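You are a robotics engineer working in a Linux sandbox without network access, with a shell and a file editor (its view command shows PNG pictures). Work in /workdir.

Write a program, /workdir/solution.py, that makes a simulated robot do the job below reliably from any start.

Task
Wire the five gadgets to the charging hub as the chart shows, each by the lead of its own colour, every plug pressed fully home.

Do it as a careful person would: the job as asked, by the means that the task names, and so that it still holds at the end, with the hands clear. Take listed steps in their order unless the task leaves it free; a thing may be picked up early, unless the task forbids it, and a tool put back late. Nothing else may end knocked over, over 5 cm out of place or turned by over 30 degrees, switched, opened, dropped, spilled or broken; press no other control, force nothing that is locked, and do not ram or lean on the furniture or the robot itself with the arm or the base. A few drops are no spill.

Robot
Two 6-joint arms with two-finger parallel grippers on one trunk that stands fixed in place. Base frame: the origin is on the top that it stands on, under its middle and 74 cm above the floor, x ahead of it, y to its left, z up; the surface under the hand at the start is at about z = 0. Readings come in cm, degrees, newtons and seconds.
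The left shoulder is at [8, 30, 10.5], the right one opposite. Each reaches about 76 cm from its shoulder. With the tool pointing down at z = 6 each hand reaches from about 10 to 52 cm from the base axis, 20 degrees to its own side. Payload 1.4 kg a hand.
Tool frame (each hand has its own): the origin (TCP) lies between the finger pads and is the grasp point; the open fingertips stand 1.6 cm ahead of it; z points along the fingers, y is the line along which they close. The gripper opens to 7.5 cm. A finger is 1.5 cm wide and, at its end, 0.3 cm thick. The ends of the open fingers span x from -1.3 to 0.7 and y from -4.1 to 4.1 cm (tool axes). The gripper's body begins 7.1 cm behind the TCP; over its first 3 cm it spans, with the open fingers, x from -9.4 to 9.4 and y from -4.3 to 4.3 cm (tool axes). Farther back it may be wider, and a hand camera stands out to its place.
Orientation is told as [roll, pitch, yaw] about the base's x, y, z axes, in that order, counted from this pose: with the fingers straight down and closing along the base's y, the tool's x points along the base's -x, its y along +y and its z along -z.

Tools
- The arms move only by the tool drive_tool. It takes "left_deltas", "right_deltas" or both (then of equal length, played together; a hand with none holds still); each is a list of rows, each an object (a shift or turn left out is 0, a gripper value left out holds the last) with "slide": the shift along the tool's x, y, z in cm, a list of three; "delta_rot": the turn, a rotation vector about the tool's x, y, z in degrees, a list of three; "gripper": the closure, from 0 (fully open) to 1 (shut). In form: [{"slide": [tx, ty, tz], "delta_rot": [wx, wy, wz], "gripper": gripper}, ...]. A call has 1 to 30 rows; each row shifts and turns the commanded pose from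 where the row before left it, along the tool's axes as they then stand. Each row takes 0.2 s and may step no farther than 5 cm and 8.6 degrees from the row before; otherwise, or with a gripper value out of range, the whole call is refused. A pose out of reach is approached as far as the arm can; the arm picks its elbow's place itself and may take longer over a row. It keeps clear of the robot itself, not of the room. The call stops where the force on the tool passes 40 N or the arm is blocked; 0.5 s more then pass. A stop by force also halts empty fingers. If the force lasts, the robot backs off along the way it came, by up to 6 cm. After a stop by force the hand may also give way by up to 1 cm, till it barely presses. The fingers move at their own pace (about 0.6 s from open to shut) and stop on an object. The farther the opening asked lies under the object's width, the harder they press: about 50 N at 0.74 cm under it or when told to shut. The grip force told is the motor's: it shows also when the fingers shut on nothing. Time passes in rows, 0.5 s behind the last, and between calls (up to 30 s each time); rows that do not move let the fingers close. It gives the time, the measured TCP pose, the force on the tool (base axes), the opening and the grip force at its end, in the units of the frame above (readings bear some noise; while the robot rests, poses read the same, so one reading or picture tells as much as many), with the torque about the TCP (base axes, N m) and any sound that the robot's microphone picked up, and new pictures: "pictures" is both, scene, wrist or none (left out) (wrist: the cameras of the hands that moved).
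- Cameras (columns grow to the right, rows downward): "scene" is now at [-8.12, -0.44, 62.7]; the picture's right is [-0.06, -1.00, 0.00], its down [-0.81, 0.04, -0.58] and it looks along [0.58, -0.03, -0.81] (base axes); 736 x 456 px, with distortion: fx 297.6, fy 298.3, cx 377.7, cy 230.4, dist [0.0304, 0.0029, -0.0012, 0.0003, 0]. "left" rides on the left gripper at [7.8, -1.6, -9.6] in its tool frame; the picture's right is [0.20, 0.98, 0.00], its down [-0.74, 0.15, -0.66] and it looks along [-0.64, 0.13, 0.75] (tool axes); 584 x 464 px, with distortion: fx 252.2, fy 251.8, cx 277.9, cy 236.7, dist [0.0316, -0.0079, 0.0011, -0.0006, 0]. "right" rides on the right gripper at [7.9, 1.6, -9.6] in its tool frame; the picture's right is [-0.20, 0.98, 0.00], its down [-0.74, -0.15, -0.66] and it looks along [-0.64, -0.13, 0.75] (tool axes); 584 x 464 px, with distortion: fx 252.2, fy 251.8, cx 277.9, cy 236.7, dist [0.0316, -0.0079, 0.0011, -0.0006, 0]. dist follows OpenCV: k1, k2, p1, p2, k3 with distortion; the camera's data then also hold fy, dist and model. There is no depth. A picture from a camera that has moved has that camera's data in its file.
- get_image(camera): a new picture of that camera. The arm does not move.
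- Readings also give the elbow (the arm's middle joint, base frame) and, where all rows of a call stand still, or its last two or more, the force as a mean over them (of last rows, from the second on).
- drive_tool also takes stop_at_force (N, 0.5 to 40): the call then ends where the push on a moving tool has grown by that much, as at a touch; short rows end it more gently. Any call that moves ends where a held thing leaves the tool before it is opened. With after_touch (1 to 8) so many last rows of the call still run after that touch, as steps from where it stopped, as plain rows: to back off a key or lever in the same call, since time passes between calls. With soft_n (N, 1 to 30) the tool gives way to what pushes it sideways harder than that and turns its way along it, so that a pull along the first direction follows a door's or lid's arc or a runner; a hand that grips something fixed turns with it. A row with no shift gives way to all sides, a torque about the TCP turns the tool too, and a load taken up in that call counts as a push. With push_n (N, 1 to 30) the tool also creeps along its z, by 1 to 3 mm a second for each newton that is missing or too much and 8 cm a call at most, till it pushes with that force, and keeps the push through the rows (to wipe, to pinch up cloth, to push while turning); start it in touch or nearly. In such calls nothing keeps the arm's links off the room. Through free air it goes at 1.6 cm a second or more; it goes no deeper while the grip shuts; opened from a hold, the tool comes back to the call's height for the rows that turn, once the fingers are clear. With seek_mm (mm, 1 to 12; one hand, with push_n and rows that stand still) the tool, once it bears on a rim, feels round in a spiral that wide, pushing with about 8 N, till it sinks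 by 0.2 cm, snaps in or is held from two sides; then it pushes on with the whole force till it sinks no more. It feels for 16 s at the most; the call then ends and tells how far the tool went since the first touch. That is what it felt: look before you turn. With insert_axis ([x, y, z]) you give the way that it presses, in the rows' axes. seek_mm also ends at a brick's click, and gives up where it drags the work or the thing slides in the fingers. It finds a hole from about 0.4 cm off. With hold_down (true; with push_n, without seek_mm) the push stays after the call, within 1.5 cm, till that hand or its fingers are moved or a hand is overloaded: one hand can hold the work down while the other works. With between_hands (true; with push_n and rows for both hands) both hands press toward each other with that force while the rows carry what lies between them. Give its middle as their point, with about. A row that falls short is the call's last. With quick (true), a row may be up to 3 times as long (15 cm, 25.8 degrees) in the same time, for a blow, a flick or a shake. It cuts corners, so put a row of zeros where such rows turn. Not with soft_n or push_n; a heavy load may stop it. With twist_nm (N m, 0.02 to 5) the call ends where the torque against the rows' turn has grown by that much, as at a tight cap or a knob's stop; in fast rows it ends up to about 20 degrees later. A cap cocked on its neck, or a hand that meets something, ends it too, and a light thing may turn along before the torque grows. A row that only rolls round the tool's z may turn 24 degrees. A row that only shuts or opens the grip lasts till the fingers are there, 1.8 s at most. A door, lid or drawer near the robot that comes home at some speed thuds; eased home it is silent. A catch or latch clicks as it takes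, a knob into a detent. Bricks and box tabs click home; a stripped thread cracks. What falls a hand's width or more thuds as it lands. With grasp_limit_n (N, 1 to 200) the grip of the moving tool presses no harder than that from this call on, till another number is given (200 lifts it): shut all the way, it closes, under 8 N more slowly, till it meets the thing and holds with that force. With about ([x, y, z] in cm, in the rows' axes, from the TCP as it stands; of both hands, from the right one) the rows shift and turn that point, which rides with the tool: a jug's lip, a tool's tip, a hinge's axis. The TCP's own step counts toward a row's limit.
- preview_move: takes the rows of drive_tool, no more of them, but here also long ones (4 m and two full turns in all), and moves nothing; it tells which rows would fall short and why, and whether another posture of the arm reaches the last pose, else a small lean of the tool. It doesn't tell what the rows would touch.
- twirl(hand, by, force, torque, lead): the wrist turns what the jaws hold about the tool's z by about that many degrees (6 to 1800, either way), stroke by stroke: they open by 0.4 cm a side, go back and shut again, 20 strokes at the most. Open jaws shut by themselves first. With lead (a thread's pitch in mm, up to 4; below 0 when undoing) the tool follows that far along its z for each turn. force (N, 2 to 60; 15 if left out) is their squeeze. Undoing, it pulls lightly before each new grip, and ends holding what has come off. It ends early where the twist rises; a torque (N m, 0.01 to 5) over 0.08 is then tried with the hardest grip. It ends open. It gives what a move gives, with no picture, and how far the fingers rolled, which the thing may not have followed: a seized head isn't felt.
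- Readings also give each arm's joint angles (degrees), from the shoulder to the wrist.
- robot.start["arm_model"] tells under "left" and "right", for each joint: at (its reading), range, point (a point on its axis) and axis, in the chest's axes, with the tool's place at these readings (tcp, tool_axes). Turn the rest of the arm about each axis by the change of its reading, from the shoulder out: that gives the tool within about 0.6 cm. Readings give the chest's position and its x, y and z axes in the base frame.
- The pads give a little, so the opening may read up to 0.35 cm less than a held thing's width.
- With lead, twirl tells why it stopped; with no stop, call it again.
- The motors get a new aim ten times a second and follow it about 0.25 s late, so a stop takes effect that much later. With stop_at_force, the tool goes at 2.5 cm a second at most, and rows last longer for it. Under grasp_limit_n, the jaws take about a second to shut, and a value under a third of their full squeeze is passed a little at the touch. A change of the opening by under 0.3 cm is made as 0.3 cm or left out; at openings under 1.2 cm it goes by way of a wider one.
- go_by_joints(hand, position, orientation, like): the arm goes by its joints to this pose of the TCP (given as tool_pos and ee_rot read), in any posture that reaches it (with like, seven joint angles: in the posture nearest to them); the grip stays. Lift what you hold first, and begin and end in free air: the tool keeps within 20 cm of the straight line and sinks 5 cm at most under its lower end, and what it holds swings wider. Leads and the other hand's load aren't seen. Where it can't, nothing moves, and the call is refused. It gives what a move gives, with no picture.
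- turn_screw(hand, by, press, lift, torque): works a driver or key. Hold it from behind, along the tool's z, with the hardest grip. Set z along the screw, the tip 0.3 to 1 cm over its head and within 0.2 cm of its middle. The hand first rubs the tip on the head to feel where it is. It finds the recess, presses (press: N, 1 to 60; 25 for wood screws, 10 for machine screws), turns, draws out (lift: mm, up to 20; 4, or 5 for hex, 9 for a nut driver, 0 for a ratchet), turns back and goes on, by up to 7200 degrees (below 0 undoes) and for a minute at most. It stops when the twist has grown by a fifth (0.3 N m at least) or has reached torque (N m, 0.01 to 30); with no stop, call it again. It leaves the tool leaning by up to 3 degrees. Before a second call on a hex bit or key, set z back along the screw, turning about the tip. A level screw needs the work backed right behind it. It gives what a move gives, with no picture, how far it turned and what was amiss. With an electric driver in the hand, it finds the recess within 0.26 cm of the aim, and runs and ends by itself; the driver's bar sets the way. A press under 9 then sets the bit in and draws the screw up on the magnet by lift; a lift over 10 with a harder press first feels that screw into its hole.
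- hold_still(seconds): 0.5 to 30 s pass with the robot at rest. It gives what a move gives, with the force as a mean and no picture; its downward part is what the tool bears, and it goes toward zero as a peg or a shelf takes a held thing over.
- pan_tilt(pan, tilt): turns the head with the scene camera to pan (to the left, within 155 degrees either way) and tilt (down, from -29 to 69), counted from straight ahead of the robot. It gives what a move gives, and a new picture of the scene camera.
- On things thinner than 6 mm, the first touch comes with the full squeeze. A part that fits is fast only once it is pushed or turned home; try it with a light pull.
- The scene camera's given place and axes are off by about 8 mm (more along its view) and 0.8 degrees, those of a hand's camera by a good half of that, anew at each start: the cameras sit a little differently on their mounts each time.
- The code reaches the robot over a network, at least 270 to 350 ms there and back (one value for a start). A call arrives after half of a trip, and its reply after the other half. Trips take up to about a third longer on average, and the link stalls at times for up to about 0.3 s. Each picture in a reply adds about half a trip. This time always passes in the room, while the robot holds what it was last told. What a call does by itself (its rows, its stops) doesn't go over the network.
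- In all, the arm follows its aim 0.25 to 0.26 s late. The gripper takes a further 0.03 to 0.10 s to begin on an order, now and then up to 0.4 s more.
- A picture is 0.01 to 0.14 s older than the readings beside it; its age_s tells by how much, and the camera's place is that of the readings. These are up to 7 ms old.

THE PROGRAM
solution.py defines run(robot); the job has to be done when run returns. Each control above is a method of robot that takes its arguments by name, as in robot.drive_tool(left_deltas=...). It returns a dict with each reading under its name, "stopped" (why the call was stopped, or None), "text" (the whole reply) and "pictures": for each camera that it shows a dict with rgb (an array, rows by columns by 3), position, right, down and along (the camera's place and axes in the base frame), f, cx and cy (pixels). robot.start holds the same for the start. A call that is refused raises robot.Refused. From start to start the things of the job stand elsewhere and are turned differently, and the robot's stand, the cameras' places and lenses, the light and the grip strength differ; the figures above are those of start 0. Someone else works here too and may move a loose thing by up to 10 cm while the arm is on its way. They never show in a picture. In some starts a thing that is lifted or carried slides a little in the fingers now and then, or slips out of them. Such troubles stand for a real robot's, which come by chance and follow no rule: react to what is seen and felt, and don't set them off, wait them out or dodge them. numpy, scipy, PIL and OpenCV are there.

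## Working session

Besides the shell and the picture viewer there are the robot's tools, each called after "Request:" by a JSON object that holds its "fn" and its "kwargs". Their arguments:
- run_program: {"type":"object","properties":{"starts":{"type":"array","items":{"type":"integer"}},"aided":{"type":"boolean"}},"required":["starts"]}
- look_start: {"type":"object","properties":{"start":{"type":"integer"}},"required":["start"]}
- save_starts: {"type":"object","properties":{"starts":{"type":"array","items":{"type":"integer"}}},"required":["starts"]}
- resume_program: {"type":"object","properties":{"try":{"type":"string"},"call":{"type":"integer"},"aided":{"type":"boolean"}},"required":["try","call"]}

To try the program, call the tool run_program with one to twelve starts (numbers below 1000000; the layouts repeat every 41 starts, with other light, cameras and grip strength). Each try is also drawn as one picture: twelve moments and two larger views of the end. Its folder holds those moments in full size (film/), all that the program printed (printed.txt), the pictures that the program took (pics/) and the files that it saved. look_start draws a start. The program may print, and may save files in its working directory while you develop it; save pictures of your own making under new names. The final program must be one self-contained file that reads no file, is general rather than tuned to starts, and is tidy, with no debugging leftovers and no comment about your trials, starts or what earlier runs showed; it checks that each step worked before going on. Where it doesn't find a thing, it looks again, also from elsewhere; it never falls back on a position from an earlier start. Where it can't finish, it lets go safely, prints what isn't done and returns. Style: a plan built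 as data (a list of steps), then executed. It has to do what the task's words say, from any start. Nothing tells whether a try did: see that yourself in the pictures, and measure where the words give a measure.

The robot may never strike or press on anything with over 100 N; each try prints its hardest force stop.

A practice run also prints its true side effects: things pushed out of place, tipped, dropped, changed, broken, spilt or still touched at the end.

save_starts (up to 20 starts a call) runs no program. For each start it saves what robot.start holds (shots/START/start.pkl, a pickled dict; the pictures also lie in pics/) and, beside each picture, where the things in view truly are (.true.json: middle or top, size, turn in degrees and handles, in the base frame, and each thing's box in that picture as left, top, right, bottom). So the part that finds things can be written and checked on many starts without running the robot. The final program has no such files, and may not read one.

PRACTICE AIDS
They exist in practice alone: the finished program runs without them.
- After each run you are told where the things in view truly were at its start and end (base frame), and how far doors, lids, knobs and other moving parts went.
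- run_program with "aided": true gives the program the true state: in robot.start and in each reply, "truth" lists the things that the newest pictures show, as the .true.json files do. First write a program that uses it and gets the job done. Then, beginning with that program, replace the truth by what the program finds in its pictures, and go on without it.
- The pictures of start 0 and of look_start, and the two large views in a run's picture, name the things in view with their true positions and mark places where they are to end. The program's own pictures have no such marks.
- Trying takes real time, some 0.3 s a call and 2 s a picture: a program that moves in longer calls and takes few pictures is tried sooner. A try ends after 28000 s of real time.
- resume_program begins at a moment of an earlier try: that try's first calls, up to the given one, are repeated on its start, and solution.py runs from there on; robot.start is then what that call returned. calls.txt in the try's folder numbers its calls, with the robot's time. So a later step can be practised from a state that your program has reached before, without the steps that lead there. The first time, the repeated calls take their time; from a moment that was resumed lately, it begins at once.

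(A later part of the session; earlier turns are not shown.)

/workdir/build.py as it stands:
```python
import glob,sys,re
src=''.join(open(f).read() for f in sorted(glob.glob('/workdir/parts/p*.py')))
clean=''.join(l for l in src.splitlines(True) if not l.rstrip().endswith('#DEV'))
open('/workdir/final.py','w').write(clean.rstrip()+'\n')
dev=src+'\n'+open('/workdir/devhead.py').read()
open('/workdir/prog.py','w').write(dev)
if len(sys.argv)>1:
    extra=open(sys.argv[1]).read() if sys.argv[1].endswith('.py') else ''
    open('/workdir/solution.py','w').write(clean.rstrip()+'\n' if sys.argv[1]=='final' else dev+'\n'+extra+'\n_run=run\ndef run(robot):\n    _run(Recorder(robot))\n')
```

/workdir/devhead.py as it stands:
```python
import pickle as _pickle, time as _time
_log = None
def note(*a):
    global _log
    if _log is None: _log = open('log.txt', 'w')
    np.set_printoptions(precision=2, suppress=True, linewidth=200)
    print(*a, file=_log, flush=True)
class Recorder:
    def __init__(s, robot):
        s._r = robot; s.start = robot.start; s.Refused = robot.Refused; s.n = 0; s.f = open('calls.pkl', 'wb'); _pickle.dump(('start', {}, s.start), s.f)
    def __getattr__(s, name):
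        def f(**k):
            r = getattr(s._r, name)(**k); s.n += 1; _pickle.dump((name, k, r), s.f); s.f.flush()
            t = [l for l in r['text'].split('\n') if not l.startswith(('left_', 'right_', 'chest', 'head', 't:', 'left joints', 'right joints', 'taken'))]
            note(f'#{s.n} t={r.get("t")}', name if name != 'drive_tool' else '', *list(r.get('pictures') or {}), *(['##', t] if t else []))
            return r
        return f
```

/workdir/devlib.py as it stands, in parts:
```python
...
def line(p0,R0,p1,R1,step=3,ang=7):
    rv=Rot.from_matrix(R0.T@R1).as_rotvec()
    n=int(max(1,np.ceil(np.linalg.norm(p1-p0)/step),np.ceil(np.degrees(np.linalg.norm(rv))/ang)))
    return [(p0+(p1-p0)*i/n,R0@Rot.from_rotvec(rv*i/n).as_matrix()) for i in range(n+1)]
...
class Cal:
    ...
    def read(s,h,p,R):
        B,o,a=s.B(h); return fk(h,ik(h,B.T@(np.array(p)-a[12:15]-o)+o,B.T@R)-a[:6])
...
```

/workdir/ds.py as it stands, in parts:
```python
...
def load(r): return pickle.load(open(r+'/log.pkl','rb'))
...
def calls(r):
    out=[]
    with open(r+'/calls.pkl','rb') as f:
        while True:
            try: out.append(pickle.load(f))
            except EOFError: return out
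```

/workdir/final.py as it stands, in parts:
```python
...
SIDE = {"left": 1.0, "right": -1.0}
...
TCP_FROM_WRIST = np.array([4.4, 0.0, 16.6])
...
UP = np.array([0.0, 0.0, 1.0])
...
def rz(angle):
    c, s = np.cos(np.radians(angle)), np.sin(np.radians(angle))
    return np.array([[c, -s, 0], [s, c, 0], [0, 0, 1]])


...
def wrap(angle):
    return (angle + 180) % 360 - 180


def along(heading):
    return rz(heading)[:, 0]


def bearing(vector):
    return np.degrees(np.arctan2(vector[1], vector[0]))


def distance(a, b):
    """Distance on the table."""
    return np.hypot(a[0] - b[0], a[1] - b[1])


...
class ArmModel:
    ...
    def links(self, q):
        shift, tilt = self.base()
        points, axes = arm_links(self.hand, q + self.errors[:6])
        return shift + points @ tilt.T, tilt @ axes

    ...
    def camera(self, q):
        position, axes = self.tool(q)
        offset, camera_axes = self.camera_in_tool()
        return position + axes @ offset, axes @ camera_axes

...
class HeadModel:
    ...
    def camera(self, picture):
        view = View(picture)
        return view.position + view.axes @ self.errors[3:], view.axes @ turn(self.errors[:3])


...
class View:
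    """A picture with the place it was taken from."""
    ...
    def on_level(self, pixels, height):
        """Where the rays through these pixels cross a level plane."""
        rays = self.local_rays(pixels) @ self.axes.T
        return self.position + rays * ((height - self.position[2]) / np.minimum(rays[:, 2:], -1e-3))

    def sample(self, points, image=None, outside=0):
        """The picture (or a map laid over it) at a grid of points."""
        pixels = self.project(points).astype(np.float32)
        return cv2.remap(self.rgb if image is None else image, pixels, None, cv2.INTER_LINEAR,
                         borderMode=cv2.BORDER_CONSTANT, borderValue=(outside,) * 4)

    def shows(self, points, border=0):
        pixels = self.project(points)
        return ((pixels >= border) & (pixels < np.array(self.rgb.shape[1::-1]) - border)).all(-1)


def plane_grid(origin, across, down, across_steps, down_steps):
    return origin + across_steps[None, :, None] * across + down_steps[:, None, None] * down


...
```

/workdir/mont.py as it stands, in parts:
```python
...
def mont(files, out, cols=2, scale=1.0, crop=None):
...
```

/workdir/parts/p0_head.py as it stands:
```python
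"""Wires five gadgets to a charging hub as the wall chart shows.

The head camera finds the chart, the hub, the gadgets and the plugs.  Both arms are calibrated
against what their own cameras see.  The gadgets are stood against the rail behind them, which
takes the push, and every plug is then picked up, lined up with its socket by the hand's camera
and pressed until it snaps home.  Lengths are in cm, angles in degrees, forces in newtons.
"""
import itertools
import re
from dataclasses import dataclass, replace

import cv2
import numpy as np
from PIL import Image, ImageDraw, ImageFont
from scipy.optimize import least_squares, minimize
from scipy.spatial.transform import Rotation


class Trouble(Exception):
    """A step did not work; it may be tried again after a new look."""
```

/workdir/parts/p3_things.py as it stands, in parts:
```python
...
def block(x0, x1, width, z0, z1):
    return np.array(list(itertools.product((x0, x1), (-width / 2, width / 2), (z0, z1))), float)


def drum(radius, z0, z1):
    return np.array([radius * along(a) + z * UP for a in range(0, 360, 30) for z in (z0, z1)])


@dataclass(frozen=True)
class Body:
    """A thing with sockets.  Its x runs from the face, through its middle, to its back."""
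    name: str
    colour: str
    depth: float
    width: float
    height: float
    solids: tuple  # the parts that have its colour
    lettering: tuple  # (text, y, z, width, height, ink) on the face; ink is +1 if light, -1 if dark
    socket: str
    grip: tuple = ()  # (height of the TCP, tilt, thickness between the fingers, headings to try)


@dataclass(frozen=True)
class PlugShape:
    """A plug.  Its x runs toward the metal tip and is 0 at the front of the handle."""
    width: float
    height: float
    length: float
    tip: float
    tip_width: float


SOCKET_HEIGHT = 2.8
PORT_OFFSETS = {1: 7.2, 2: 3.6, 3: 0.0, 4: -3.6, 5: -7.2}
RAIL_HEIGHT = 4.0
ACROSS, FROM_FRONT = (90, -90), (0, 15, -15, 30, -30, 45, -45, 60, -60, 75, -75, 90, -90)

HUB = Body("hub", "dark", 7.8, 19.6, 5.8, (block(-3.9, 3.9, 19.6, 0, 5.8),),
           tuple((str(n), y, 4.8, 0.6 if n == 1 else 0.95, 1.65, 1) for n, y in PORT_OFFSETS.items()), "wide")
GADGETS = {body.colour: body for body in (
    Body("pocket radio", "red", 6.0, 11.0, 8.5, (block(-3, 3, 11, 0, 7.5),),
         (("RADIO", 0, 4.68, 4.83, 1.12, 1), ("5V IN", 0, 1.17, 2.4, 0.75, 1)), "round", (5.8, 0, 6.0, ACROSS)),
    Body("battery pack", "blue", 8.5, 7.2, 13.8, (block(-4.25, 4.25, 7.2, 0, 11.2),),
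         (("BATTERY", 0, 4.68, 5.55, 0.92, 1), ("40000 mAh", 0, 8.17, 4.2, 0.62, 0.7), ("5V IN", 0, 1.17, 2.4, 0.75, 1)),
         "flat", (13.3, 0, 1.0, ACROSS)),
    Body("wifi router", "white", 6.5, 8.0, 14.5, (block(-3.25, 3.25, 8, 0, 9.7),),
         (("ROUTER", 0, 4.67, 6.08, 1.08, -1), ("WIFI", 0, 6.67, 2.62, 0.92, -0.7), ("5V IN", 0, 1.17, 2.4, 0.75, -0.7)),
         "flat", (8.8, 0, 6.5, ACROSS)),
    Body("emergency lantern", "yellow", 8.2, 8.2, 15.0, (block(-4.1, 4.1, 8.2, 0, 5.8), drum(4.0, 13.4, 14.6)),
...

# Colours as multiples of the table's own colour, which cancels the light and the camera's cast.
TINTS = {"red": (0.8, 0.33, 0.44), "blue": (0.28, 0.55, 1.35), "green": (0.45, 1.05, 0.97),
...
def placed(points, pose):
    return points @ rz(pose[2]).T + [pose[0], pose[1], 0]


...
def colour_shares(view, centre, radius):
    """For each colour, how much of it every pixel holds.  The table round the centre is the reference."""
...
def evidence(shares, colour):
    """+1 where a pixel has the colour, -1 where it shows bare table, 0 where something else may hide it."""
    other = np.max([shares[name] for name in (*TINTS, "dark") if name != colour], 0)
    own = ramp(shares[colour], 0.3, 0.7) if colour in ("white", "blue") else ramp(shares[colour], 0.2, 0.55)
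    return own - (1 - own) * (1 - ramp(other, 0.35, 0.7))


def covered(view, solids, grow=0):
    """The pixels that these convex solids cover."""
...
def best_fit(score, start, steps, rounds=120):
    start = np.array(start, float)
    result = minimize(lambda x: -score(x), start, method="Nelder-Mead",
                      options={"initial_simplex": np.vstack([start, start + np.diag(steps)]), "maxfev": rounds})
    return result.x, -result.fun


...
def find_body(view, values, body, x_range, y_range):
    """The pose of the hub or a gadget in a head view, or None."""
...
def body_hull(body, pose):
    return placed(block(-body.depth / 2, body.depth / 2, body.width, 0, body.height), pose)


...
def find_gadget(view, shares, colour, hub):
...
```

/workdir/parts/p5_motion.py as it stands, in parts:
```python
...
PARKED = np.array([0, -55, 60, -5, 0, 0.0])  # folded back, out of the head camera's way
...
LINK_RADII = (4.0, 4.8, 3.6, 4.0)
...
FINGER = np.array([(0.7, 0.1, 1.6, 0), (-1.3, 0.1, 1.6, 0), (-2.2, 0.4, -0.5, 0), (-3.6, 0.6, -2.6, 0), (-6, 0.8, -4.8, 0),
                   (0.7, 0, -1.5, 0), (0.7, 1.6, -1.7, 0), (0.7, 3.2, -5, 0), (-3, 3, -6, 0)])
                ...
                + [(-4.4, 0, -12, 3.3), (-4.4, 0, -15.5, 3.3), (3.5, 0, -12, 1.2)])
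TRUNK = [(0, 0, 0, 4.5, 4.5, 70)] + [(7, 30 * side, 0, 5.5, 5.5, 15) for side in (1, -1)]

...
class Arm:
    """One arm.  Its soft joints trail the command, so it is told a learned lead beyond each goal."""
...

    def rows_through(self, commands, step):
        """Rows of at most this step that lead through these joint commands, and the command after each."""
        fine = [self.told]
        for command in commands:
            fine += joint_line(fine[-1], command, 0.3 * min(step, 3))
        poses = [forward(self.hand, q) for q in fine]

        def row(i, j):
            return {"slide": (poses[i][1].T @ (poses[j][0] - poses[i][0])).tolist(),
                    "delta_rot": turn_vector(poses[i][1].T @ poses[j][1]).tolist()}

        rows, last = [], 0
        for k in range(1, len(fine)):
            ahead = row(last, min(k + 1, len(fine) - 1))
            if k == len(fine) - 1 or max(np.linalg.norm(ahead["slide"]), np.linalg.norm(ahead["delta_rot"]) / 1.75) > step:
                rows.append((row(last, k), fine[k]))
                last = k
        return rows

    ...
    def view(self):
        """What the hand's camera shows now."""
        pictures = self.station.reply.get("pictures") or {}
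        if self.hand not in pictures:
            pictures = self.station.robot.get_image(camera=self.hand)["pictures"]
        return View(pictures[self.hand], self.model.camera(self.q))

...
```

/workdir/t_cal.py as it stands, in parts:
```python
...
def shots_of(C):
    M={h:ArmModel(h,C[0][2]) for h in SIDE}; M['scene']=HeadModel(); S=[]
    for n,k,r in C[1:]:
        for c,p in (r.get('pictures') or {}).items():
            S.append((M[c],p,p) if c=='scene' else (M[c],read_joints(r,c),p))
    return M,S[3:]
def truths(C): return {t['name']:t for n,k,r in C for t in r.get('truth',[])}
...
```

View /workdir/v/a.png

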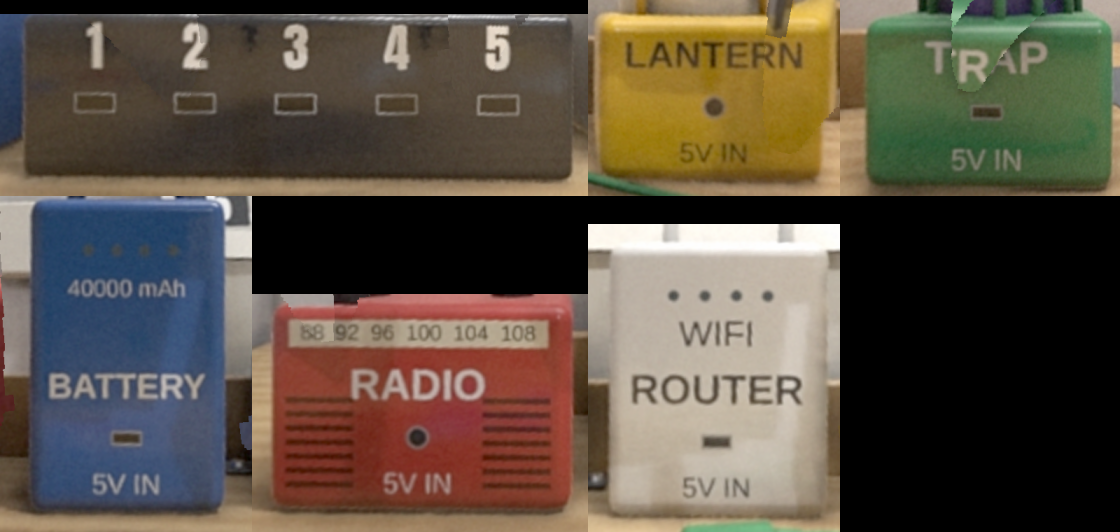

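```bash
cd /workdir && cat > parts/p4_faces.py <<'EOF'


# ---------------------------------------------------------------- measuring finely

CELL = 0.07  # the size of a pixel in the map of a face
SOCKET_MARKS = {"wide": (("box", 1.5, 0.75, 0.5), ("box", 1.32, 0.57, 0.0)),
                "flat": (("box", 1.1, 0.5, 0.4), ("box", 0.88, 0.32, -0.7)),
                "round": (("dot", 0.8, 0.8, 0.4), ("dot", 0.58, 0.58, -0.7))}


def stencil(text):
    if text == "box":
        return np.ones((40, 40), np.float32)
    image = Image.new("L", (700, 120))
    if text == "dot":
        ImageDraw.Draw(image).ellipse((10, 10, 90, 90), 255)
    else:
        ImageDraw.Draw(image).text((10, 10), text, 255, ImageFont.load_default(80), stroke_width=2)
    return np.asarray(image.crop(image.getbbox()), np.float32) / 255


def face_steps(body, more_across=0.0, more_down=0.0):
    """The y of each column and the z of each row in the map of a face."""
    top = max(z + height / 2 for _, _, z, _, height, _ in body.lettering) + 0.15
    columns, rows = round((body.width / 2 - 0.45) / CELL) + round(more_across / CELL), round(more_down / CELL)
    return -CELL * np.arange(-columns, columns + 1), top - CELL * np.arange(-rows, round((top - 0.6) / CELL) + rows)


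@functools.cache
def face_ink(name):
    """A face as it is printed: above 0 where it is lighter than its ground, below 0 where darker."""
    body = next(body for body in (HUB, *GADGETS.values()) if body.name == name)
    ys, zs = face_steps(body)
    sockets = [(text, y, SOCKET_HEIGHT, width, height, ink) for y in (PORT_OFFSETS.values() if body is HUB else (0,))
               for text, width, height, ink in SOCKET_MARKS[body.socket]]
    fine = np.zeros((5 * len(zs), 5 * len(ys)), np.float32)
    for text, y, z, width, height, ink in (*body.lettering, *sockets):
        left, top, columns, rows = np.round(np.array(
            [ys[0] + CELL / 2 - y - width / 2, zs[0] + CELL / 2 - z - height / 2, width, height]) * 5 / CELL).astype(int)
        patch = fine[top:top + rows, left:left + columns]
        patch += (ink - patch) * cv2.resize(stencil(text), (columns, rows), interpolation=cv2.INTER_AREA)
    return cv2.resize(fine, (len(ys), len(zs)), interpolation=cv2.INTER_AREA)


def face_match(view, hidden, body, pose, across, down):
    """How well the face fits the picture for each shift from this pose, to the right and downward."""
    centre = placed(np.array([-body.depth / 2, 0, 0]), pose)
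    grid = plane_grid(centre, along(pose[2] + 90), UP, *face_steps(body, across, down))
    grey = view.sample(grid, cv2.cvtColor(view.rgb, cv2.COLOR_RGB2GRAY))
    ground = cv2.medianBlur(grey, 31).astype(np.float32)
    marks = np.clip((grey - ground) / (ground + 40), -0.45, 0.6) * view.sample(grid, (~hidden).astype(np.float32))
    pixel = np.linalg.norm(centre - view.position) / view.lens[0, 0]
    ink = cv2.GaussianBlur(face_ink(body.name), (0, 0), 0.8 * pixel / CELL)
    ink -= ink.mean()
    energy = cv2.matchTemplate(marks * marks, np.ones_like(ink), cv2.TM_CCORR) + 1e-3 * ink.size
    return cv2.matchTemplate(marks, ink, cv2.TM_CCORR) / np.sqrt(energy * (ink * ink).sum())


def peak(values):
    """How far from the middle of a row of cells it peaks."""
    k = np.clip(values.argmax(), 1, len(values) - 2)
    a, b, c = values[k - 1:k + 2]
    return CELL * (k + np.clip(0.5 * (a - c) / min(a - 2 * b + c, -1e-9), -1, 1) - (len(values) - 1) / 2)


def locate(looks, body, pose, across, deep):
    """The pose at which a face best fits some (view, hidden) looks, and how well it fits the best of them."""
    def fits(depth, heading):
        trial = np.array([*(pose + depth * along(pose[2]))[:2], 0 if body is HUB else pose[2] + heading])
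        trial[:2] += body.depth / 2 * (along(trial[2]) - along(pose[2]))[:2]
        return trial, np.array([face_match(*look, body, trial, across, 0)[0] for look in looks])

    def score(values):
        return (np.maximum(fits(*values)[1], 0) ** 2).sum(0).max()

    start = max(itertools.product(np.arange(-deep, deep + 0.1, 0.35), (0,) if body is HUB else (0, -7, 7)), key=score)
    found, rows = fits(*best_fit(score, start, (0.2, 3), 30)[0])
    total = (np.maximum(rows, 0) ** 2).sum(0)
    found[:2] -= peak(total) * along(found[2] + 90)[:2]
    return found, rows[:, total.argmax()].max()


def face_shift(view, hidden, body, pose):
    """How far from its supposed place one picture shows a face, and how well it fits there."""
    match = face_match(view, hidden, body, pose, 1.2, 0.7)
    row, column = np.unravel_index(match.argmax(), match.shape)
    return -peak(match[row]) * along(pose[2] + 90) - peak(match[:, column]) * UP, match.max()
EOF
python3 - <<'EOF'
import re
p='/workdir/parts/p0_head.py'; s=open(p).read(); s=s.replace('import itertools','import functools\nimport itertools'); open(p,'w').write(s)
p='/workdir/parts/p3_things.py'; s=open(p).read()
s=s.replace('''(("RADIO", 0, 4.68, 4.83, 1.12, 1), ("5V IN", 0, 1.17, 2.4, 0.75, 1)), "round",''','''(("RADIO", 0, 4.68, 4.83, 1.12, 1), ("5V IN", 0, 1.17, 2.4, 0.75, 1), ("box", 0, 6.47, 9.28, 1.0, 0.8),
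          *(("box", y, 1.2 + 0.5 * k, 2.4, 0.18, -0.6) for y in (-3.5, 3.5) for k in range(7))), "round",''')
s=s.replace('''("5V IN", 0, 1.17, 2.4, 0.75, -0.7)),
         "flat", (8.8''','''("5V IN", 0, 1.17, 2.4, 0.75, -0.7),
          *(("dot", y, 8.02, 0.43, 0.43, -0.8) for y in (1.53, 0.42, -0.71, -1.83))), "flat", (8.8''')
open(p,'w').write(s)
p='/workdir/parts/p5_motion.py'; s=open(p).read()
s=s.replace('''    def rows_through(''','''    def solids(self, q, opening):
        """Convex solids that cover the arm in a picture."""
        corners, axes = self.model.links(q)
        tcp = corners[-1] + axes @ TCP_FROM_WRIST
        hand = [(FINGER[:, :3] + [0, opening / 2, 0]) * [1, side, 1] for side in (1, -1)] + [block(-9.4, 0.9, 9.4, -10, -5.6)]
        return [tcp + part @ axes.T for part in hand] + [
            np.vstack([a + radius * BALL, b + radius * BALL])
            for a, b, radius in zip([corners[0] * [1, 1, 0], *corners], [*corners, tcp - 13 * axes[:, 2]], (6, *LINK_RADII, 4))]

    def rows_through(''')
s=s.replace('''TRUNK = [''','''BALL = np.array([v / np.linalg.norm(v) for v in itertools.product((-1, 0, 1), repeat=3) if any(v)])
TRUNK = [''')
open(p,'w').write(s)
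EOF
python3 build.py && cat > t_face.py <<'EOF'
import sys; from t_cal import *; from mont import mont
class St: pass
def looks_of(run_):
    C=calls(run_); M,S=shots_of(C); E=pickle.load(open(run_+'/cal.pkl','rb'))
    for h in M: M[h].errors=E[h]
    st=St(); st.reply=C[0][2]; A={h:Arm(st,h) for h in SIDE}
    for h in A: A[h].model=M[h]
    L=[]
    for m,at,p in S:
        v=View(p,m.camera(at))
        L.append((v,covered(v,[s for a in A.values() for s in a.solids(PARKED,7.5)],2) if m is M['scene'] else covered(v,A[m.hand].solids(at,7.5)[:3],3)))
    return C,L
if __name__=='__main__':
  out=[]
  for run_ in sys.argv[1:]:
    C,L=looks_of(run_); T=truths(C); v,hid=L[2]
    sh=colour_shares(v,v.on_level(v.lens[:2,2],0)[0],30); hub=find_body(v,evidence(sh,'dark'),HUB,(35,60),(-25,65))
    G={c:find_gadget(v,sh,c,hub) for c in GADGETS}; print(run_)
    for c,b,pose in [('hub',HUB,hub)]+[(c,GADGETS[c],G[c]) for c in G]:
        others=lambda v:[body_hull(GADGETS[k],G[k]) for k in G if k!=c and distance(G[k],v.position)<distance(pose,v.position)]
        face=placed(np.array([-b.depth/2,0,3]),pose)
        LL=[(v,h|covered(v,others(v))) for v,h in L]
        LL=[(v,h) for v,h in LL if v.shows(face,20) and not v.sample(face[None,None],h.astype(np.uint8)).item() and (face-v.position)@along(pose[2])>.4*np.linalg.norm(face-v.position)]
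        near=sorted(LL,key=lambda l:np.linalg.norm(face-l[0].position))[:8]
        t=time.process_time(); p8,s8=locate(near,b,pose,4 if b is HUB else 1.5,1.4); t=time.process_time()-t
        p1,s1=locate([(v,hid|covered(v,others(v)))],b,pose,4 if b is HUB else 1.5,1.4)
        tr=T.get(b.name); tr=np.r_[tr['centre'][:2],wrap(tr['yaw']+90)] if tr else None
        print(f'  {c:7}',p8,'%.2f'%s8,'t %.1f'%t,'outline',pose-p8,'head',p1-p8,'%.2f'%s1,'truth',tr-p8 if tr is not None else '')
        v2,h2=near[0]; g=plane_grid(placed(np.array([-b.depth/2,0,0]),p8),along(p8[2]+90),UP,*face_steps(b))
        if run_==sys.argv[1]: out.append(np.vstack([v2.sample(g)[...,::-1],np.dstack([np.clip(128+120*face_ink(b.name),0,255).astype(np.uint8)]*3)]))
  mont(out,'v/a.png',3,1.5)
EOF
python3 t_face.py runs/011_start{54,55,56,59,60}
```

```text
runs/011_start54
  hub     [47.47 48.17  0.  ] 0.62 t 0.5 outline [ 0.7  -3.56  0.  ] head [-0.07 -0.    0.  ] 0.51 truth 
  red     [42.52 73.72 21.04] 0.68 t 1.9 outline [ 0.61 -0.01  2.86] head [ 0.    0.09 -0.41] 0.57 truth 
  blue    [45.33 61.92  3.16] 0.82 t 1.7 outline [ 0.4   0.29 -1.02] head [-0.   -0.09 -0.13] 0.66 truth 
  white   [38.21 38.28 32.86] 0.79 t 1.8 outline [ 0.46  0.14 -1.55] head [-0.06 -0.05 -0.27] 0.71 truth [-0.11  0.02  0.14]
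  yellow  [40.37 17.86 -4.81] 0.75 t 1.0 outline [-0.14 -0.01  0.54] head [-0.04 -0.05 -0.12] 0.69 truth [-0.17 -0.06 -0.19]
  green   [ 41.28   3.76 -22.83] 0.80 t 1.4 outline [-0.53  0.04  5.48] head [-0.04 -0.01 -0.39] 0.73 truth [-0.18  0.04  0.83]
runs/011_start55
  hub     [47.16 -2.    0.  ] 0.29 t 0.3 outline [ 1.23 -2.91  0.  ] head [ 3.05 -3.94  0.  ] 0.25 truth 
  red     [44.22 12.1  26.54] 0.62 t 1.8 outline [ 0.68  0.1  -1.44] head [0.02 0.03 0.56] 0.63 truth [-0.02  0.    0.46]
  blue    [38.58 -1.2  -1.84] 0.82 t 1.6 outline [0.59 0.17 5.37] head [-0.01  0.05 -0.23] 0.75 truth [ 0.02 -0.   -0.16]
  white   [ 40.04 -11.46   1.34] 0.79 t 1.8 outline [ 0.42 -0.04 -1.2 ] head [-0.03  0.06  0.27] 0.72 truth [-0.04  0.06  0.66]
  yellow  [ 46.83 -32.43   8.16] 0.78 t 1.3 outline [-0.06  0.05  2.85] head [ 0.03  0.02 -0.16] 0.70 truth [ 0.07  0.03 -0.16]
  green   [ 45.98 -46.03  -0.46] 0.77 t 1.0 outline [-0.07  0.25  2.4 ] head [-0.07  0.05 -0.03] 0.74 truth 
runs/011_start56
  hub     [47.46  4.56  0.  ] 0.78 t 1.9 outline [ 0.25 -0.34  0.  ] head [-0.08 -0.01  0.  ] 0.80 truth 
  red     [40.79 26.35  5.37] 0.72 t 1.8 outline [0.17 0.03 8.38] head [ 0.02 -0.03  0.42] 0.60 truth [-0.19 -0.15 -0.37]
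  blue    [38.39 12.88 -6.06] 0.81 t 1.6 outline [ 0.84 -0.01 -0.3 ] head [-0.05 -0.04 -0.37] 0.71 truth [-0.19 -0.08  0.06]
  white   [ 45.11 -13.51  -8.98] 0.75 t 1.7 outline [ 0.71 -0.2   0.61] head [-0.08  0.05  0.46] 0.72 truth [-0.21  0.01 -0.02]
  yellow  [ 45.83 -24.19   1.56] 0.78 t 1.3 outline [-0.08 -0.03  4.48] head [-0.04  0.05  0.44] 0.62 truth [-0.23 -0.01 -0.56]
  green   [ 46.3  -35.62  -7.05] 0.77 t 1.3 outline [-0.27  0.08  0.49] head [ 0.   -0.19 -0.81] 0.69 truth 
runs/011_start59
  hub     [47.23 -0.31  0.  ] 0.72 t 1.8 outline [0.44 1.98 0.  ] head [-0.06  3.49  0.  ] 0.68 truth 
  red     [44.72 29.71  8.55] 0.71 t 1.8 outline [ 0.59  0.24 -0.11] head [ 0.04  0.03 -0.86] 0.62 truth [-0.02 -0.01 -0.55]
  blue    [45.63 16.41 18.44] 0.79 t 1.6 outline [0.42 0.08 1.79] head [ 0.04 -0.   -0.35] 0.71 truth [ 0.07 -0.11 -0.44]
  white   [36.89 -7.03 -3.44] 0.75 t 1.7 outline [ 0.52 -0.04  1.29] head [-0.03  0.08  0.74] 0.69 truth [0.01 0.03 0.44]
  yellow  [ 44.16 -27.38  -0.65] 0.76 t 1.2 outline [-0.09 -0.07 -1.87] head [-0.02 -0.14 -0.94] 0.66 truth [-0.06 -0.12 -0.35]
  green   [ 41.27 -41.01 -17.65] 0.65 t 1.3 outline [-0.03 -0.51 -8.9 ] head [-0.07 -0.41 -1.93] 0.68 truth 
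runs/011_start60
  hub     [47.25 -0.44  0.  ] 0.66 t 1.8 outline [ 0.17 -0.47  0.  ] head [-0.14  0.06  0.  ] 0.59 truth 
  red     [45.55 21.22 15.47] 0.74 t 1.7 outline [ 0.26  0.03 -2.01] head [0.02 0.05 0.28] 0.61 truth [ 0.05 -0.02  0.53]
  blue    [ 36.97   4.44 -27.05] 0.81 t 1.6 outline [ 0.75 -0.12  2.57] head [-0.05 -0.02  0.29] 0.72 truth [ 0.03 -0.04  0.05]
  white   [ 42.52 -15.32   7.23] 0.73 t 1.7 outline [ 0.42 -0.1  -3.01] head [ 0.    0.03 -0.05] 0.71 truth [ 0.08 -0.08 -0.23]
  yellow  [ 44.03 -27.52 -12.53] 0.74 t 1.3 outline [-0.23 -0.01  1.97] head [ 0.   -0.04 -0.1 ] 0.65 truth [-0.03 -0.08 -0.47]
  green   [ 41.71 -39.33  -2.74] 0.82 t 1.3 outline [ -0.24   0.12 -14.43] head [-0.03 -0.22 -1.43] 0.65 truth 
```

View /workdir/v/a.png

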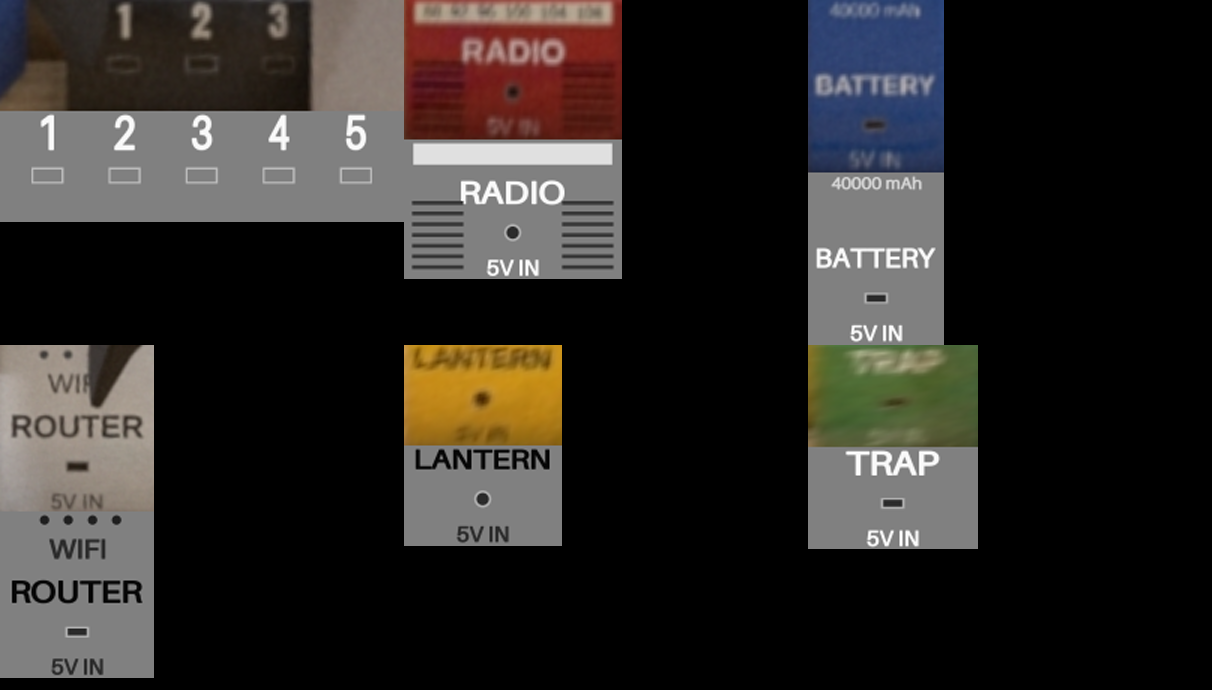

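```bash
cd /workdir && cat > t2.py <<'EOF'
from t_face import *
out=[]
for r,hub in (('56',(47.46,4.56)),('54',(47.47,44.57)),('55',(47.3,-4.5))):
    C,L=looks_of('runs/011_start'+r); c=np.array([*hub,5.8])
    g=plane_grid(c,along(90),along(0),np.arange(13,-13,-.05),np.arange(5.5,-5.5,-.05))
    LL=[(v,h) for v,h in L[3:] if v.shows(g).mean()>.9 and v.sample(g,h.astype(np.uint8)).mean()<.05]
    LL.sort(key=lambda l:np.linalg.norm(l[0].position-c)**2/abs(l[0].position[2]-5.8))
    out+=[L[2][0].sample(g)[...,::-1],(LL or L[1:])[0][0].sample(g)[...,::-1]]
    if r=='56':
        for im in out:
            gr=im.mean(2); m=(gr>(np.median(gr[40:180,80:440])+np.percentile(gr[40:180,80:440],99))/2).astype(np.uint8)
            for x,y,w,h,a in cv2.connectedComponentsWithStats(m)[2][1:]:
                if 200<a<2000: print('y %.2f x %.2f w %.2f h %.2f'%(13-(x+w/2-.5)*.05,5.5-(y+h/2-.5)*.05,w*.05,h*.05))
mont([np.clip(255*(o/255)**.7,0,255).astype(np.uint8) for o in out],'v/a.png',2)
EOF
python3 t2.py
```

```text
y 0.02 x -1.62 w 1.50 h 2.80
y -3.60 x -1.70 w 1.55 h 2.75
y -7.25 x -1.73 w 1.45 h 2.90
y 3.62 x -1.78 w 1.50 h 2.80
y -7.40 x -1.70 w 1.45 h 2.75
y 3.53 x -0.93 w 1.40 h 1.10
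y -0.08 x -1.75 w 1.40 h 2.75
y -3.75 x -1.73 w 1.55 h 2.70
```

View /workdir/v/a.png

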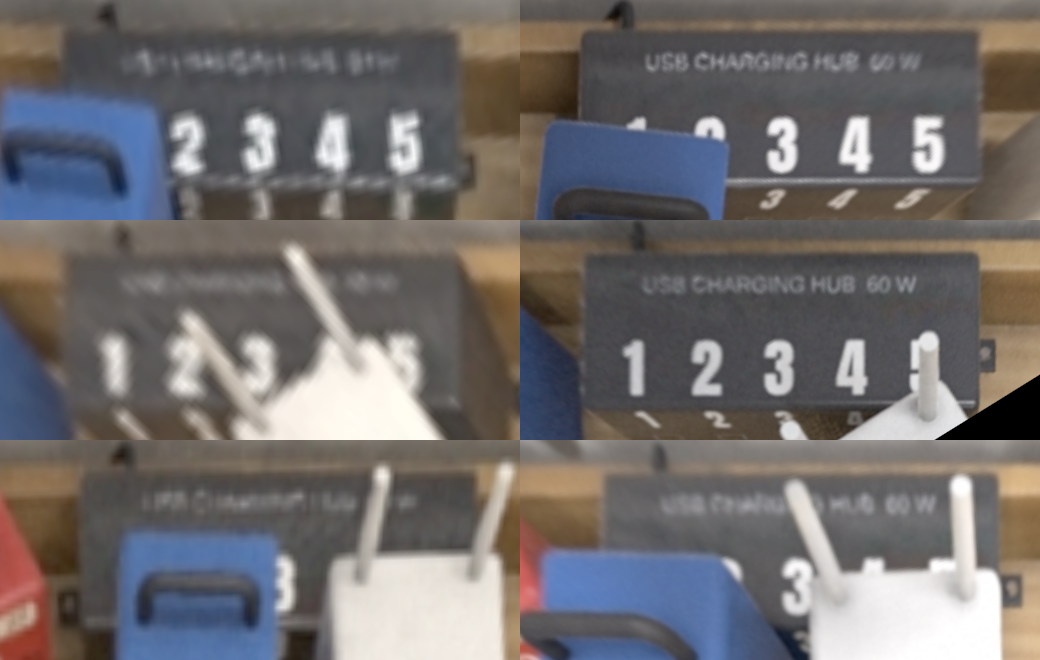

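```bash
cd /workdir && python3 - <<'EOF'
p='/workdir/parts/p3_things.py'; s=open(p).read()
a=s.index('@dataclass(frozen=True)\nclass Body'); b=s.index('# Colours as multiples')
s=s[:a]+'''@dataclass(frozen=True)
class Face:
    """A printed side of a thing.  Its marks are (text, y, height on the side, width, height, ink)."""
    origin: tuple
    up: tuple
    width: float
    marks: tuple  # ink is above 0 if lighter than the ground, below 0 if darker


@dataclass(frozen=True)
class Body:
    """A thing with sockets.  Its x runs from the face, through its middle, to its back."""
    name: str
    depth: float
    width: float
    height: float
    solids: tuple  # the parts that have its colour
    socket: str
    lettering: tuple
    socket_ys: tuple = (0.0,)

    @property
    def face(self):
        sockets = tuple((text, y, SOCKET_HEIGHT, *look) for y in self.socket_ys for text, *look in SOCKET_MARKS[self.socket])
        return Face((-self.depth / 2, 0, 0), (0, 0, 1), self.width, self.lettering + sockets)


@dataclass(frozen=True)
class PlugShape:
    """A plug.  Its x runs toward the metal tip and is 0 at the front of the handle."""
    width: float
    height: float
    length: float
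    tip: float
    tip_width: float


SOCKET_HEIGHT = 2.8
RAIL_HEIGHT = 4.0
PORT_OFFSETS = {1: 7.2, 2: 3.6, 3: 0.0, 4: -3.6, 5: -7.2}
SOCKET_MARKS = {"wide": (("box", 1.5, 0.75, 0.5), ("box", 1.32, 0.57, 0.0)),
                "flat": (("box", 1.1, 0.5, 0.4), ("box", 0.88, 0.32, -0.7)),
                "round": (("dot", 0.8, 0.8, 0.4), ("dot", 0.58, 0.58, -0.7))}
PLUGS = {"wide": PlugShape(1.8, 1.0, 2.7, 0.9, 1.2),
         "flat": PlugShape(1.4, 0.9, 2.7, 0.7, 0.8),
         "round": PlugShape(1.2, 1.1, 2.7, 1.0, 0.55)}
HUB = Body("hub", 7.8, 19.6, 5.8, (block(-3.9, 3.9, 19.6, 0, 5.8),), "wide",
           tuple((str(n), y, 4.8, 0.6 if n == 1 else 0.95, 1.65, 1) for n, y in PORT_OFFSETS.items()),
           tuple(PORT_OFFSETS.values()))
HUB_TOP = Face((0, 0, HUB.height), (1, 0, 0), HUB.width,
               (("USB CHARGING HUB  60 W", 0, 2.4, 13.7, 0.8, 0.8),
                *((str(n), y, -1.7, 1.0 if n == 1 else 1.5, 2.8, 1) for n, y in PORT_OFFSETS.items())))
GADGETS = {
    "red": Body("pocket radio", 6.0, 11.0, 8.5, (block(-3, 3, 11, 0, 7.5),), "round",
                (("RADIO", 0, 4.68, 4.83, 1.12, 1), ("5V IN", 0, 1.17, 2.4, 0.75, 1), ("box", 0, 6.47, 9.28, 1.0, 0.8),
                 *(("box", y, 1.2 + 0.5 * k, 2.4, 0.18, -0.6) for y in (-3.5, 3.5) for k in range(7)))),
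    "blue": Body("battery pack", 8.5, 7.2, 13.8, (block(-4.25, 4.25, 7.2, 0, 11.2),), "flat",
                 (("BATTERY", 0, 4.68, 5.55, 0.92, 1), ("5V IN", 0, 1.17, 2.4, 0.75, 1), ("40000 mAh", 0, 8.17, 4.2, 0.62, 0.7))),
    "white": Body("wifi router", 6.5, 8.0, 14.5, (block(-3.25, 3.25, 8, 0, 9.7),), "flat",
                  (("ROUTER", 0, 4.67, 6.08, 1.08, -1), ("5V IN", 0, 1.17, 2.4, 0.75, -0.7), ("WIFI", 0, 6.67, 2.62, 0.92, -0.7),
                   *(("dot", y, 8.02, 0.43, 0.43, -0.8) for y in (1.53, 0.42, -0.71, -1.83)))),
    "yellow": Body("emergency lantern", 8.2, 8.2, 15.0, (block(-4.1, 4.1, 8.2, 0, 5.8), drum(4.0, 13.4, 14.6)), "round",
                   (("LANTERN", 0, 4.66, 6.25, 0.92, -1), ("5V IN", 0, 1.17, 2.4, 0.75, -0.7))),
    "green": Body("mosquito trap", 8.8, 8.8, 13.5, (block(-4.4, 4.4, 8.8, 0, 5.8), drum(4.0, 12.3, 13.5)), "flat",
                  (("TRAP", 0, 4.67, 4.35, 1.15, 1), ("5V IN", 0, 1.17, 2.4, 0.75, 1)))}

'''+s[b:]
open(p,'w').write(s)
open('/workdir/parts/p4_faces.py','w').write('''

# ---------------------------------------------------------------- measuring finely

CELL = 0.07  # the size of a pixel in the map of a face


def stencil(text):
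    if text == "box":
        return np.ones((40, 40), np.float32)
    image = Image.new("L", (1400, 120))
    if text == "dot":
        ImageDraw.Draw(image).ellipse((10, 10, 90, 90), 255)
    else:
        ImageDraw.Draw(image).text((10, 10), text, 255, ImageFont.load_default(80), stroke_width=2)
    return np.asarray(image.crop(image.getbbox()), np.float32) / 255


def face_steps(face, more_across=0.0, more_down=0.0):
    """The y of each column and the height of each row in the map of a face."""
    top = max(z + height / 2 for _, _, z, _, height, _ in face.marks) + 0.15
    bottom = min(z - height / 2 for _, _, z, _, height, _ in face.marks) - 0.25
    columns, rows = round((face.width / 2 - 0.45) / CELL) + round(more_across / CELL), round(more_down / CELL)
    return -CELL * np.arange(-columns, columns + 1), top - CELL * np.arange(-rows, round((top - bottom) / CELL) + rows)


@functools.cache
def face_ink(face):
    ys, zs = face_steps(face)
    fine = np.zeros((5 * len(zs), 5 * len(ys)), np.float32)
    for text, y, z, width, height, ink in face.marks:
        left, top, columns, rows = np.round(np.array(
            [ys[0] + CELL / 2 - y - width / 2, zs[0] + CELL / 2 - z - height / 2, width, height]) * 5 / CELL).astype(int)
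        patch = fine[top:top + rows, left:left + columns]
        patch += (ink - patch) * cv2.resize(stencil(text), (columns, rows), interpolation=cv2.INTER_AREA)
    return cv2.resize(fine, (len(ys), len(zs)), interpolation=cv2.INTER_AREA)


def face_match(view, hidden, face, pose, across, down):
    """How well the face fits the picture for each shift from this pose: rows downward, columns to the right."""
    origin = placed(np.array(face.origin), pose)
    grid = plane_grid(origin, along(pose[2] + 90), rz(pose[2]) @ face.up, *face_steps(face, across, down))
    grey = view.sample(grid, cv2.cvtColor(view.rgb, cv2.COLOR_RGB2GRAY))
    ground = cv2.medianBlur(grey, 51 if face is HUB_TOP else 31).astype(np.float32)
    marks = np.clip((grey - ground) / (ground + 40), -0.45, 0.6) * view.sample(grid, (~hidden).astype(np.float32))
    pixel = np.linalg.norm(origin - view.position) / view.lens[0, 0]
    ink = cv2.GaussianBlur(face_ink(face), (0, 0), 0.8 * pixel / CELL)
    ink -= ink.mean()
    energy = cv2.matchTemplate(marks * marks, np.ones_like(ink), cv2.TM_CCORR) + 1e-3 * ink.size
    return cv2.matchTemplate(marks, ink, cv2.TM_CCORR) / np.sqrt(energy * (ink * ink).sum())


def peak(values):
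    """How far from the middle of a row of cells it peaks."""
    k = np.clip(values.argmax(), 1, len(values) - 2)
    a, b, c = values[k - 1:k + 2]
    return CELL * (k + np.clip(0.5 * (a - c) / min(a - 2 * b + c, -1e-9), -1, 1) - (len(values) - 1) / 2)


def face_shift(looks, face, pose, across, down):
    """How far within its plane a face lies from its supposed place in some (view, hidden) looks, and how well it fits."""
    matches = np.array([face_match(*look, face, pose, across, down) for look in looks])
    total = (np.maximum(matches, 0) ** 2).sum(0)
    row, column = np.unravel_index(total.argmax(), total.shape)
    shift = -peak(total[row]) * along(90) - peak(total[:, column]) * np.array(face.up)
    return rz(pose[2]) @ shift, matches[:, row, column].max()


def locate(view, hidden, body, pose):
    """The pose near this one at which a gadget's face best fits a picture from above, and how well it fits."""
    def fits(values):
        trial = np.array([*(pose + values[0] * along(pose[2]))[:2], pose[2] + values[1]])
        trial[:2] += body.depth / 2 * (along(trial[2]) - along(pose[2]))[:2]
        return trial, face_match(view, hidden, body.face, trial, 2.0, 0)[0]

    def score(values):
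        return fits(values)[1].max()

    start = max(itertools.product(np.arange(-1.75, 1.8, 0.35), (0, -7, 7, -14, 14)), key=score)
    found, match = fits(best_fit(score, start, (0.2, 3), 40)[0])
    found[:2] -= peak(match) * along(found[2] + 90)[:2]
    return found, match.max()
''')
EOF
python3 build.py && cat > t2.py <<'EOF'
from t_face import *
for r in (54,55,56,59,60):
    C,L=looks_of(f'runs/011_start{r}'); v,hid=L[2]
    sh=colour_shares(v,v.on_level(v.lens[:2,2],0)[0],30); hub=find_body(v,evidence(sh,'dark'),HUB,(35,60),(-25,65))
    G={c:find_gadget(v,sh,c,hub) for c in GADGETS}
    LL=[(v,h|covered(v,[body_hull(GADGETS[k],G[k])*[1,1,.85] for k in G if G[k][0]<hub[0]-3])) for v,h in L if v.position[2]>22]
    print(r,hub,len(LL),*[(lambda a:f'{hub+a[0]} {a[1]:.2f}')(face_shift(l,HUB_TOP,hub,5,2.5)) for l in (LL,LL[:3],LL[2:3],[x for x in L if x[0].position[2]>22])])
EOF
time python3 t2.py
```

```text
54 [48.17 44.61  0.  ] 18 [47.45 44.68  0.  ] 0.63 [47.52 44.73  0.  ] 0.52 [47.53 44.72  0.  ] 0.45 [47.47 44.66  0.  ] 0.69
55 [48.39 -4.91  0.  ] 18 [47.36 -5.47  0.  ] 0.40 [47.35 -5.46  0.  ] 0.40 [47.38 -5.53  0.  ] 0.35 [47.33 -5.44  0.  ] 0.38
56 [47.71  4.22  0.  ] 17 [47.52  4.63  0.  ] 0.75 [47.54  4.57  0.  ] 0.76 [47.53  4.57  0.  ] 0.75 [47.51  4.64  0.  ] 0.75
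59 [47.67  1.67  0.  ] 18 [47.39 -0.4   0.  ] 0.72 [47.39 -0.35  0.  ] 0.63 [47.37 -0.36  0.  ] 0.60 [47.39 -0.4   0.  ] 0.75
60 [47.42 -0.9   0.  ] 19 [47.27 -0.39  0.  ] 0.70 [47.31 -0.42  0.  ] 0.66 [47.29 -0.45  0.  ] 0.62 [47.28 -0.37  0.  ] 0.75
real	0m6.967s
user	0m9.144s
sys	0m0.257s
```

```bash
cd /workdir && cat > t2.py <<'EOF'
from t_face import *
out=[]
for r,P in ((56,{'yellow':(45.83,-24.19,1.56),'green':(46.3,-35.62,-7.05),'blue':(38.39,12.88,-6.06)}),(60,{'yellow':(44.03,-27.52,-12.53),'green':(41.71,-39.33,-2.74),'white':(42.52,-15.32,7.23)})):
    C,L=looks_of(f'runs/011_start{r}')
    for c,p in P.items():
        ce=np.array([p[0],p[1],9]); best=[]
        for v,h in L[3:]:
            hd=bearing(ce-v.position); g=plane_grid(ce*[1,1,0],along(hd+90),UP,np.arange(6,-6,-.04),np.arange(16,2,-.04))
            d=np.linalg.norm(ce-v.position)
            best.append((d*(1+abs(ce[2]+2-v.position[2])/d)+100*(v.sample(g,h.astype(np.uint8),1).mean()),hd,g,v))
        best.sort(key=lambda b:b[0])
        for _,hd,g,v in best[:1]+best[1:2]*(r==56 and c!='blue'):
            im=np.clip(255*(v.sample(g)[...,::-1]/255)**.7,0,255).astype(np.uint8).copy()
            for k in range(1,14): cv2.line(im,(0,k*25),(8,k*25),(0,0,255)); 
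            for k in range(1,12): cv2.line(im,(k*25,0),(k*25,8 if k!=6 else 20),(0,0,255))
            cv2.putText(im,'%d %.0f'%(hd-p[2],v.position[2]),(10,340),0,.5,(255,0,255)); out.append(im)
mont(out,'v/a.png',4)
EOF
time python3 t2.py
```

```text
real	0m1.701s
user	0m1.520s
sys	0m0.294s
```

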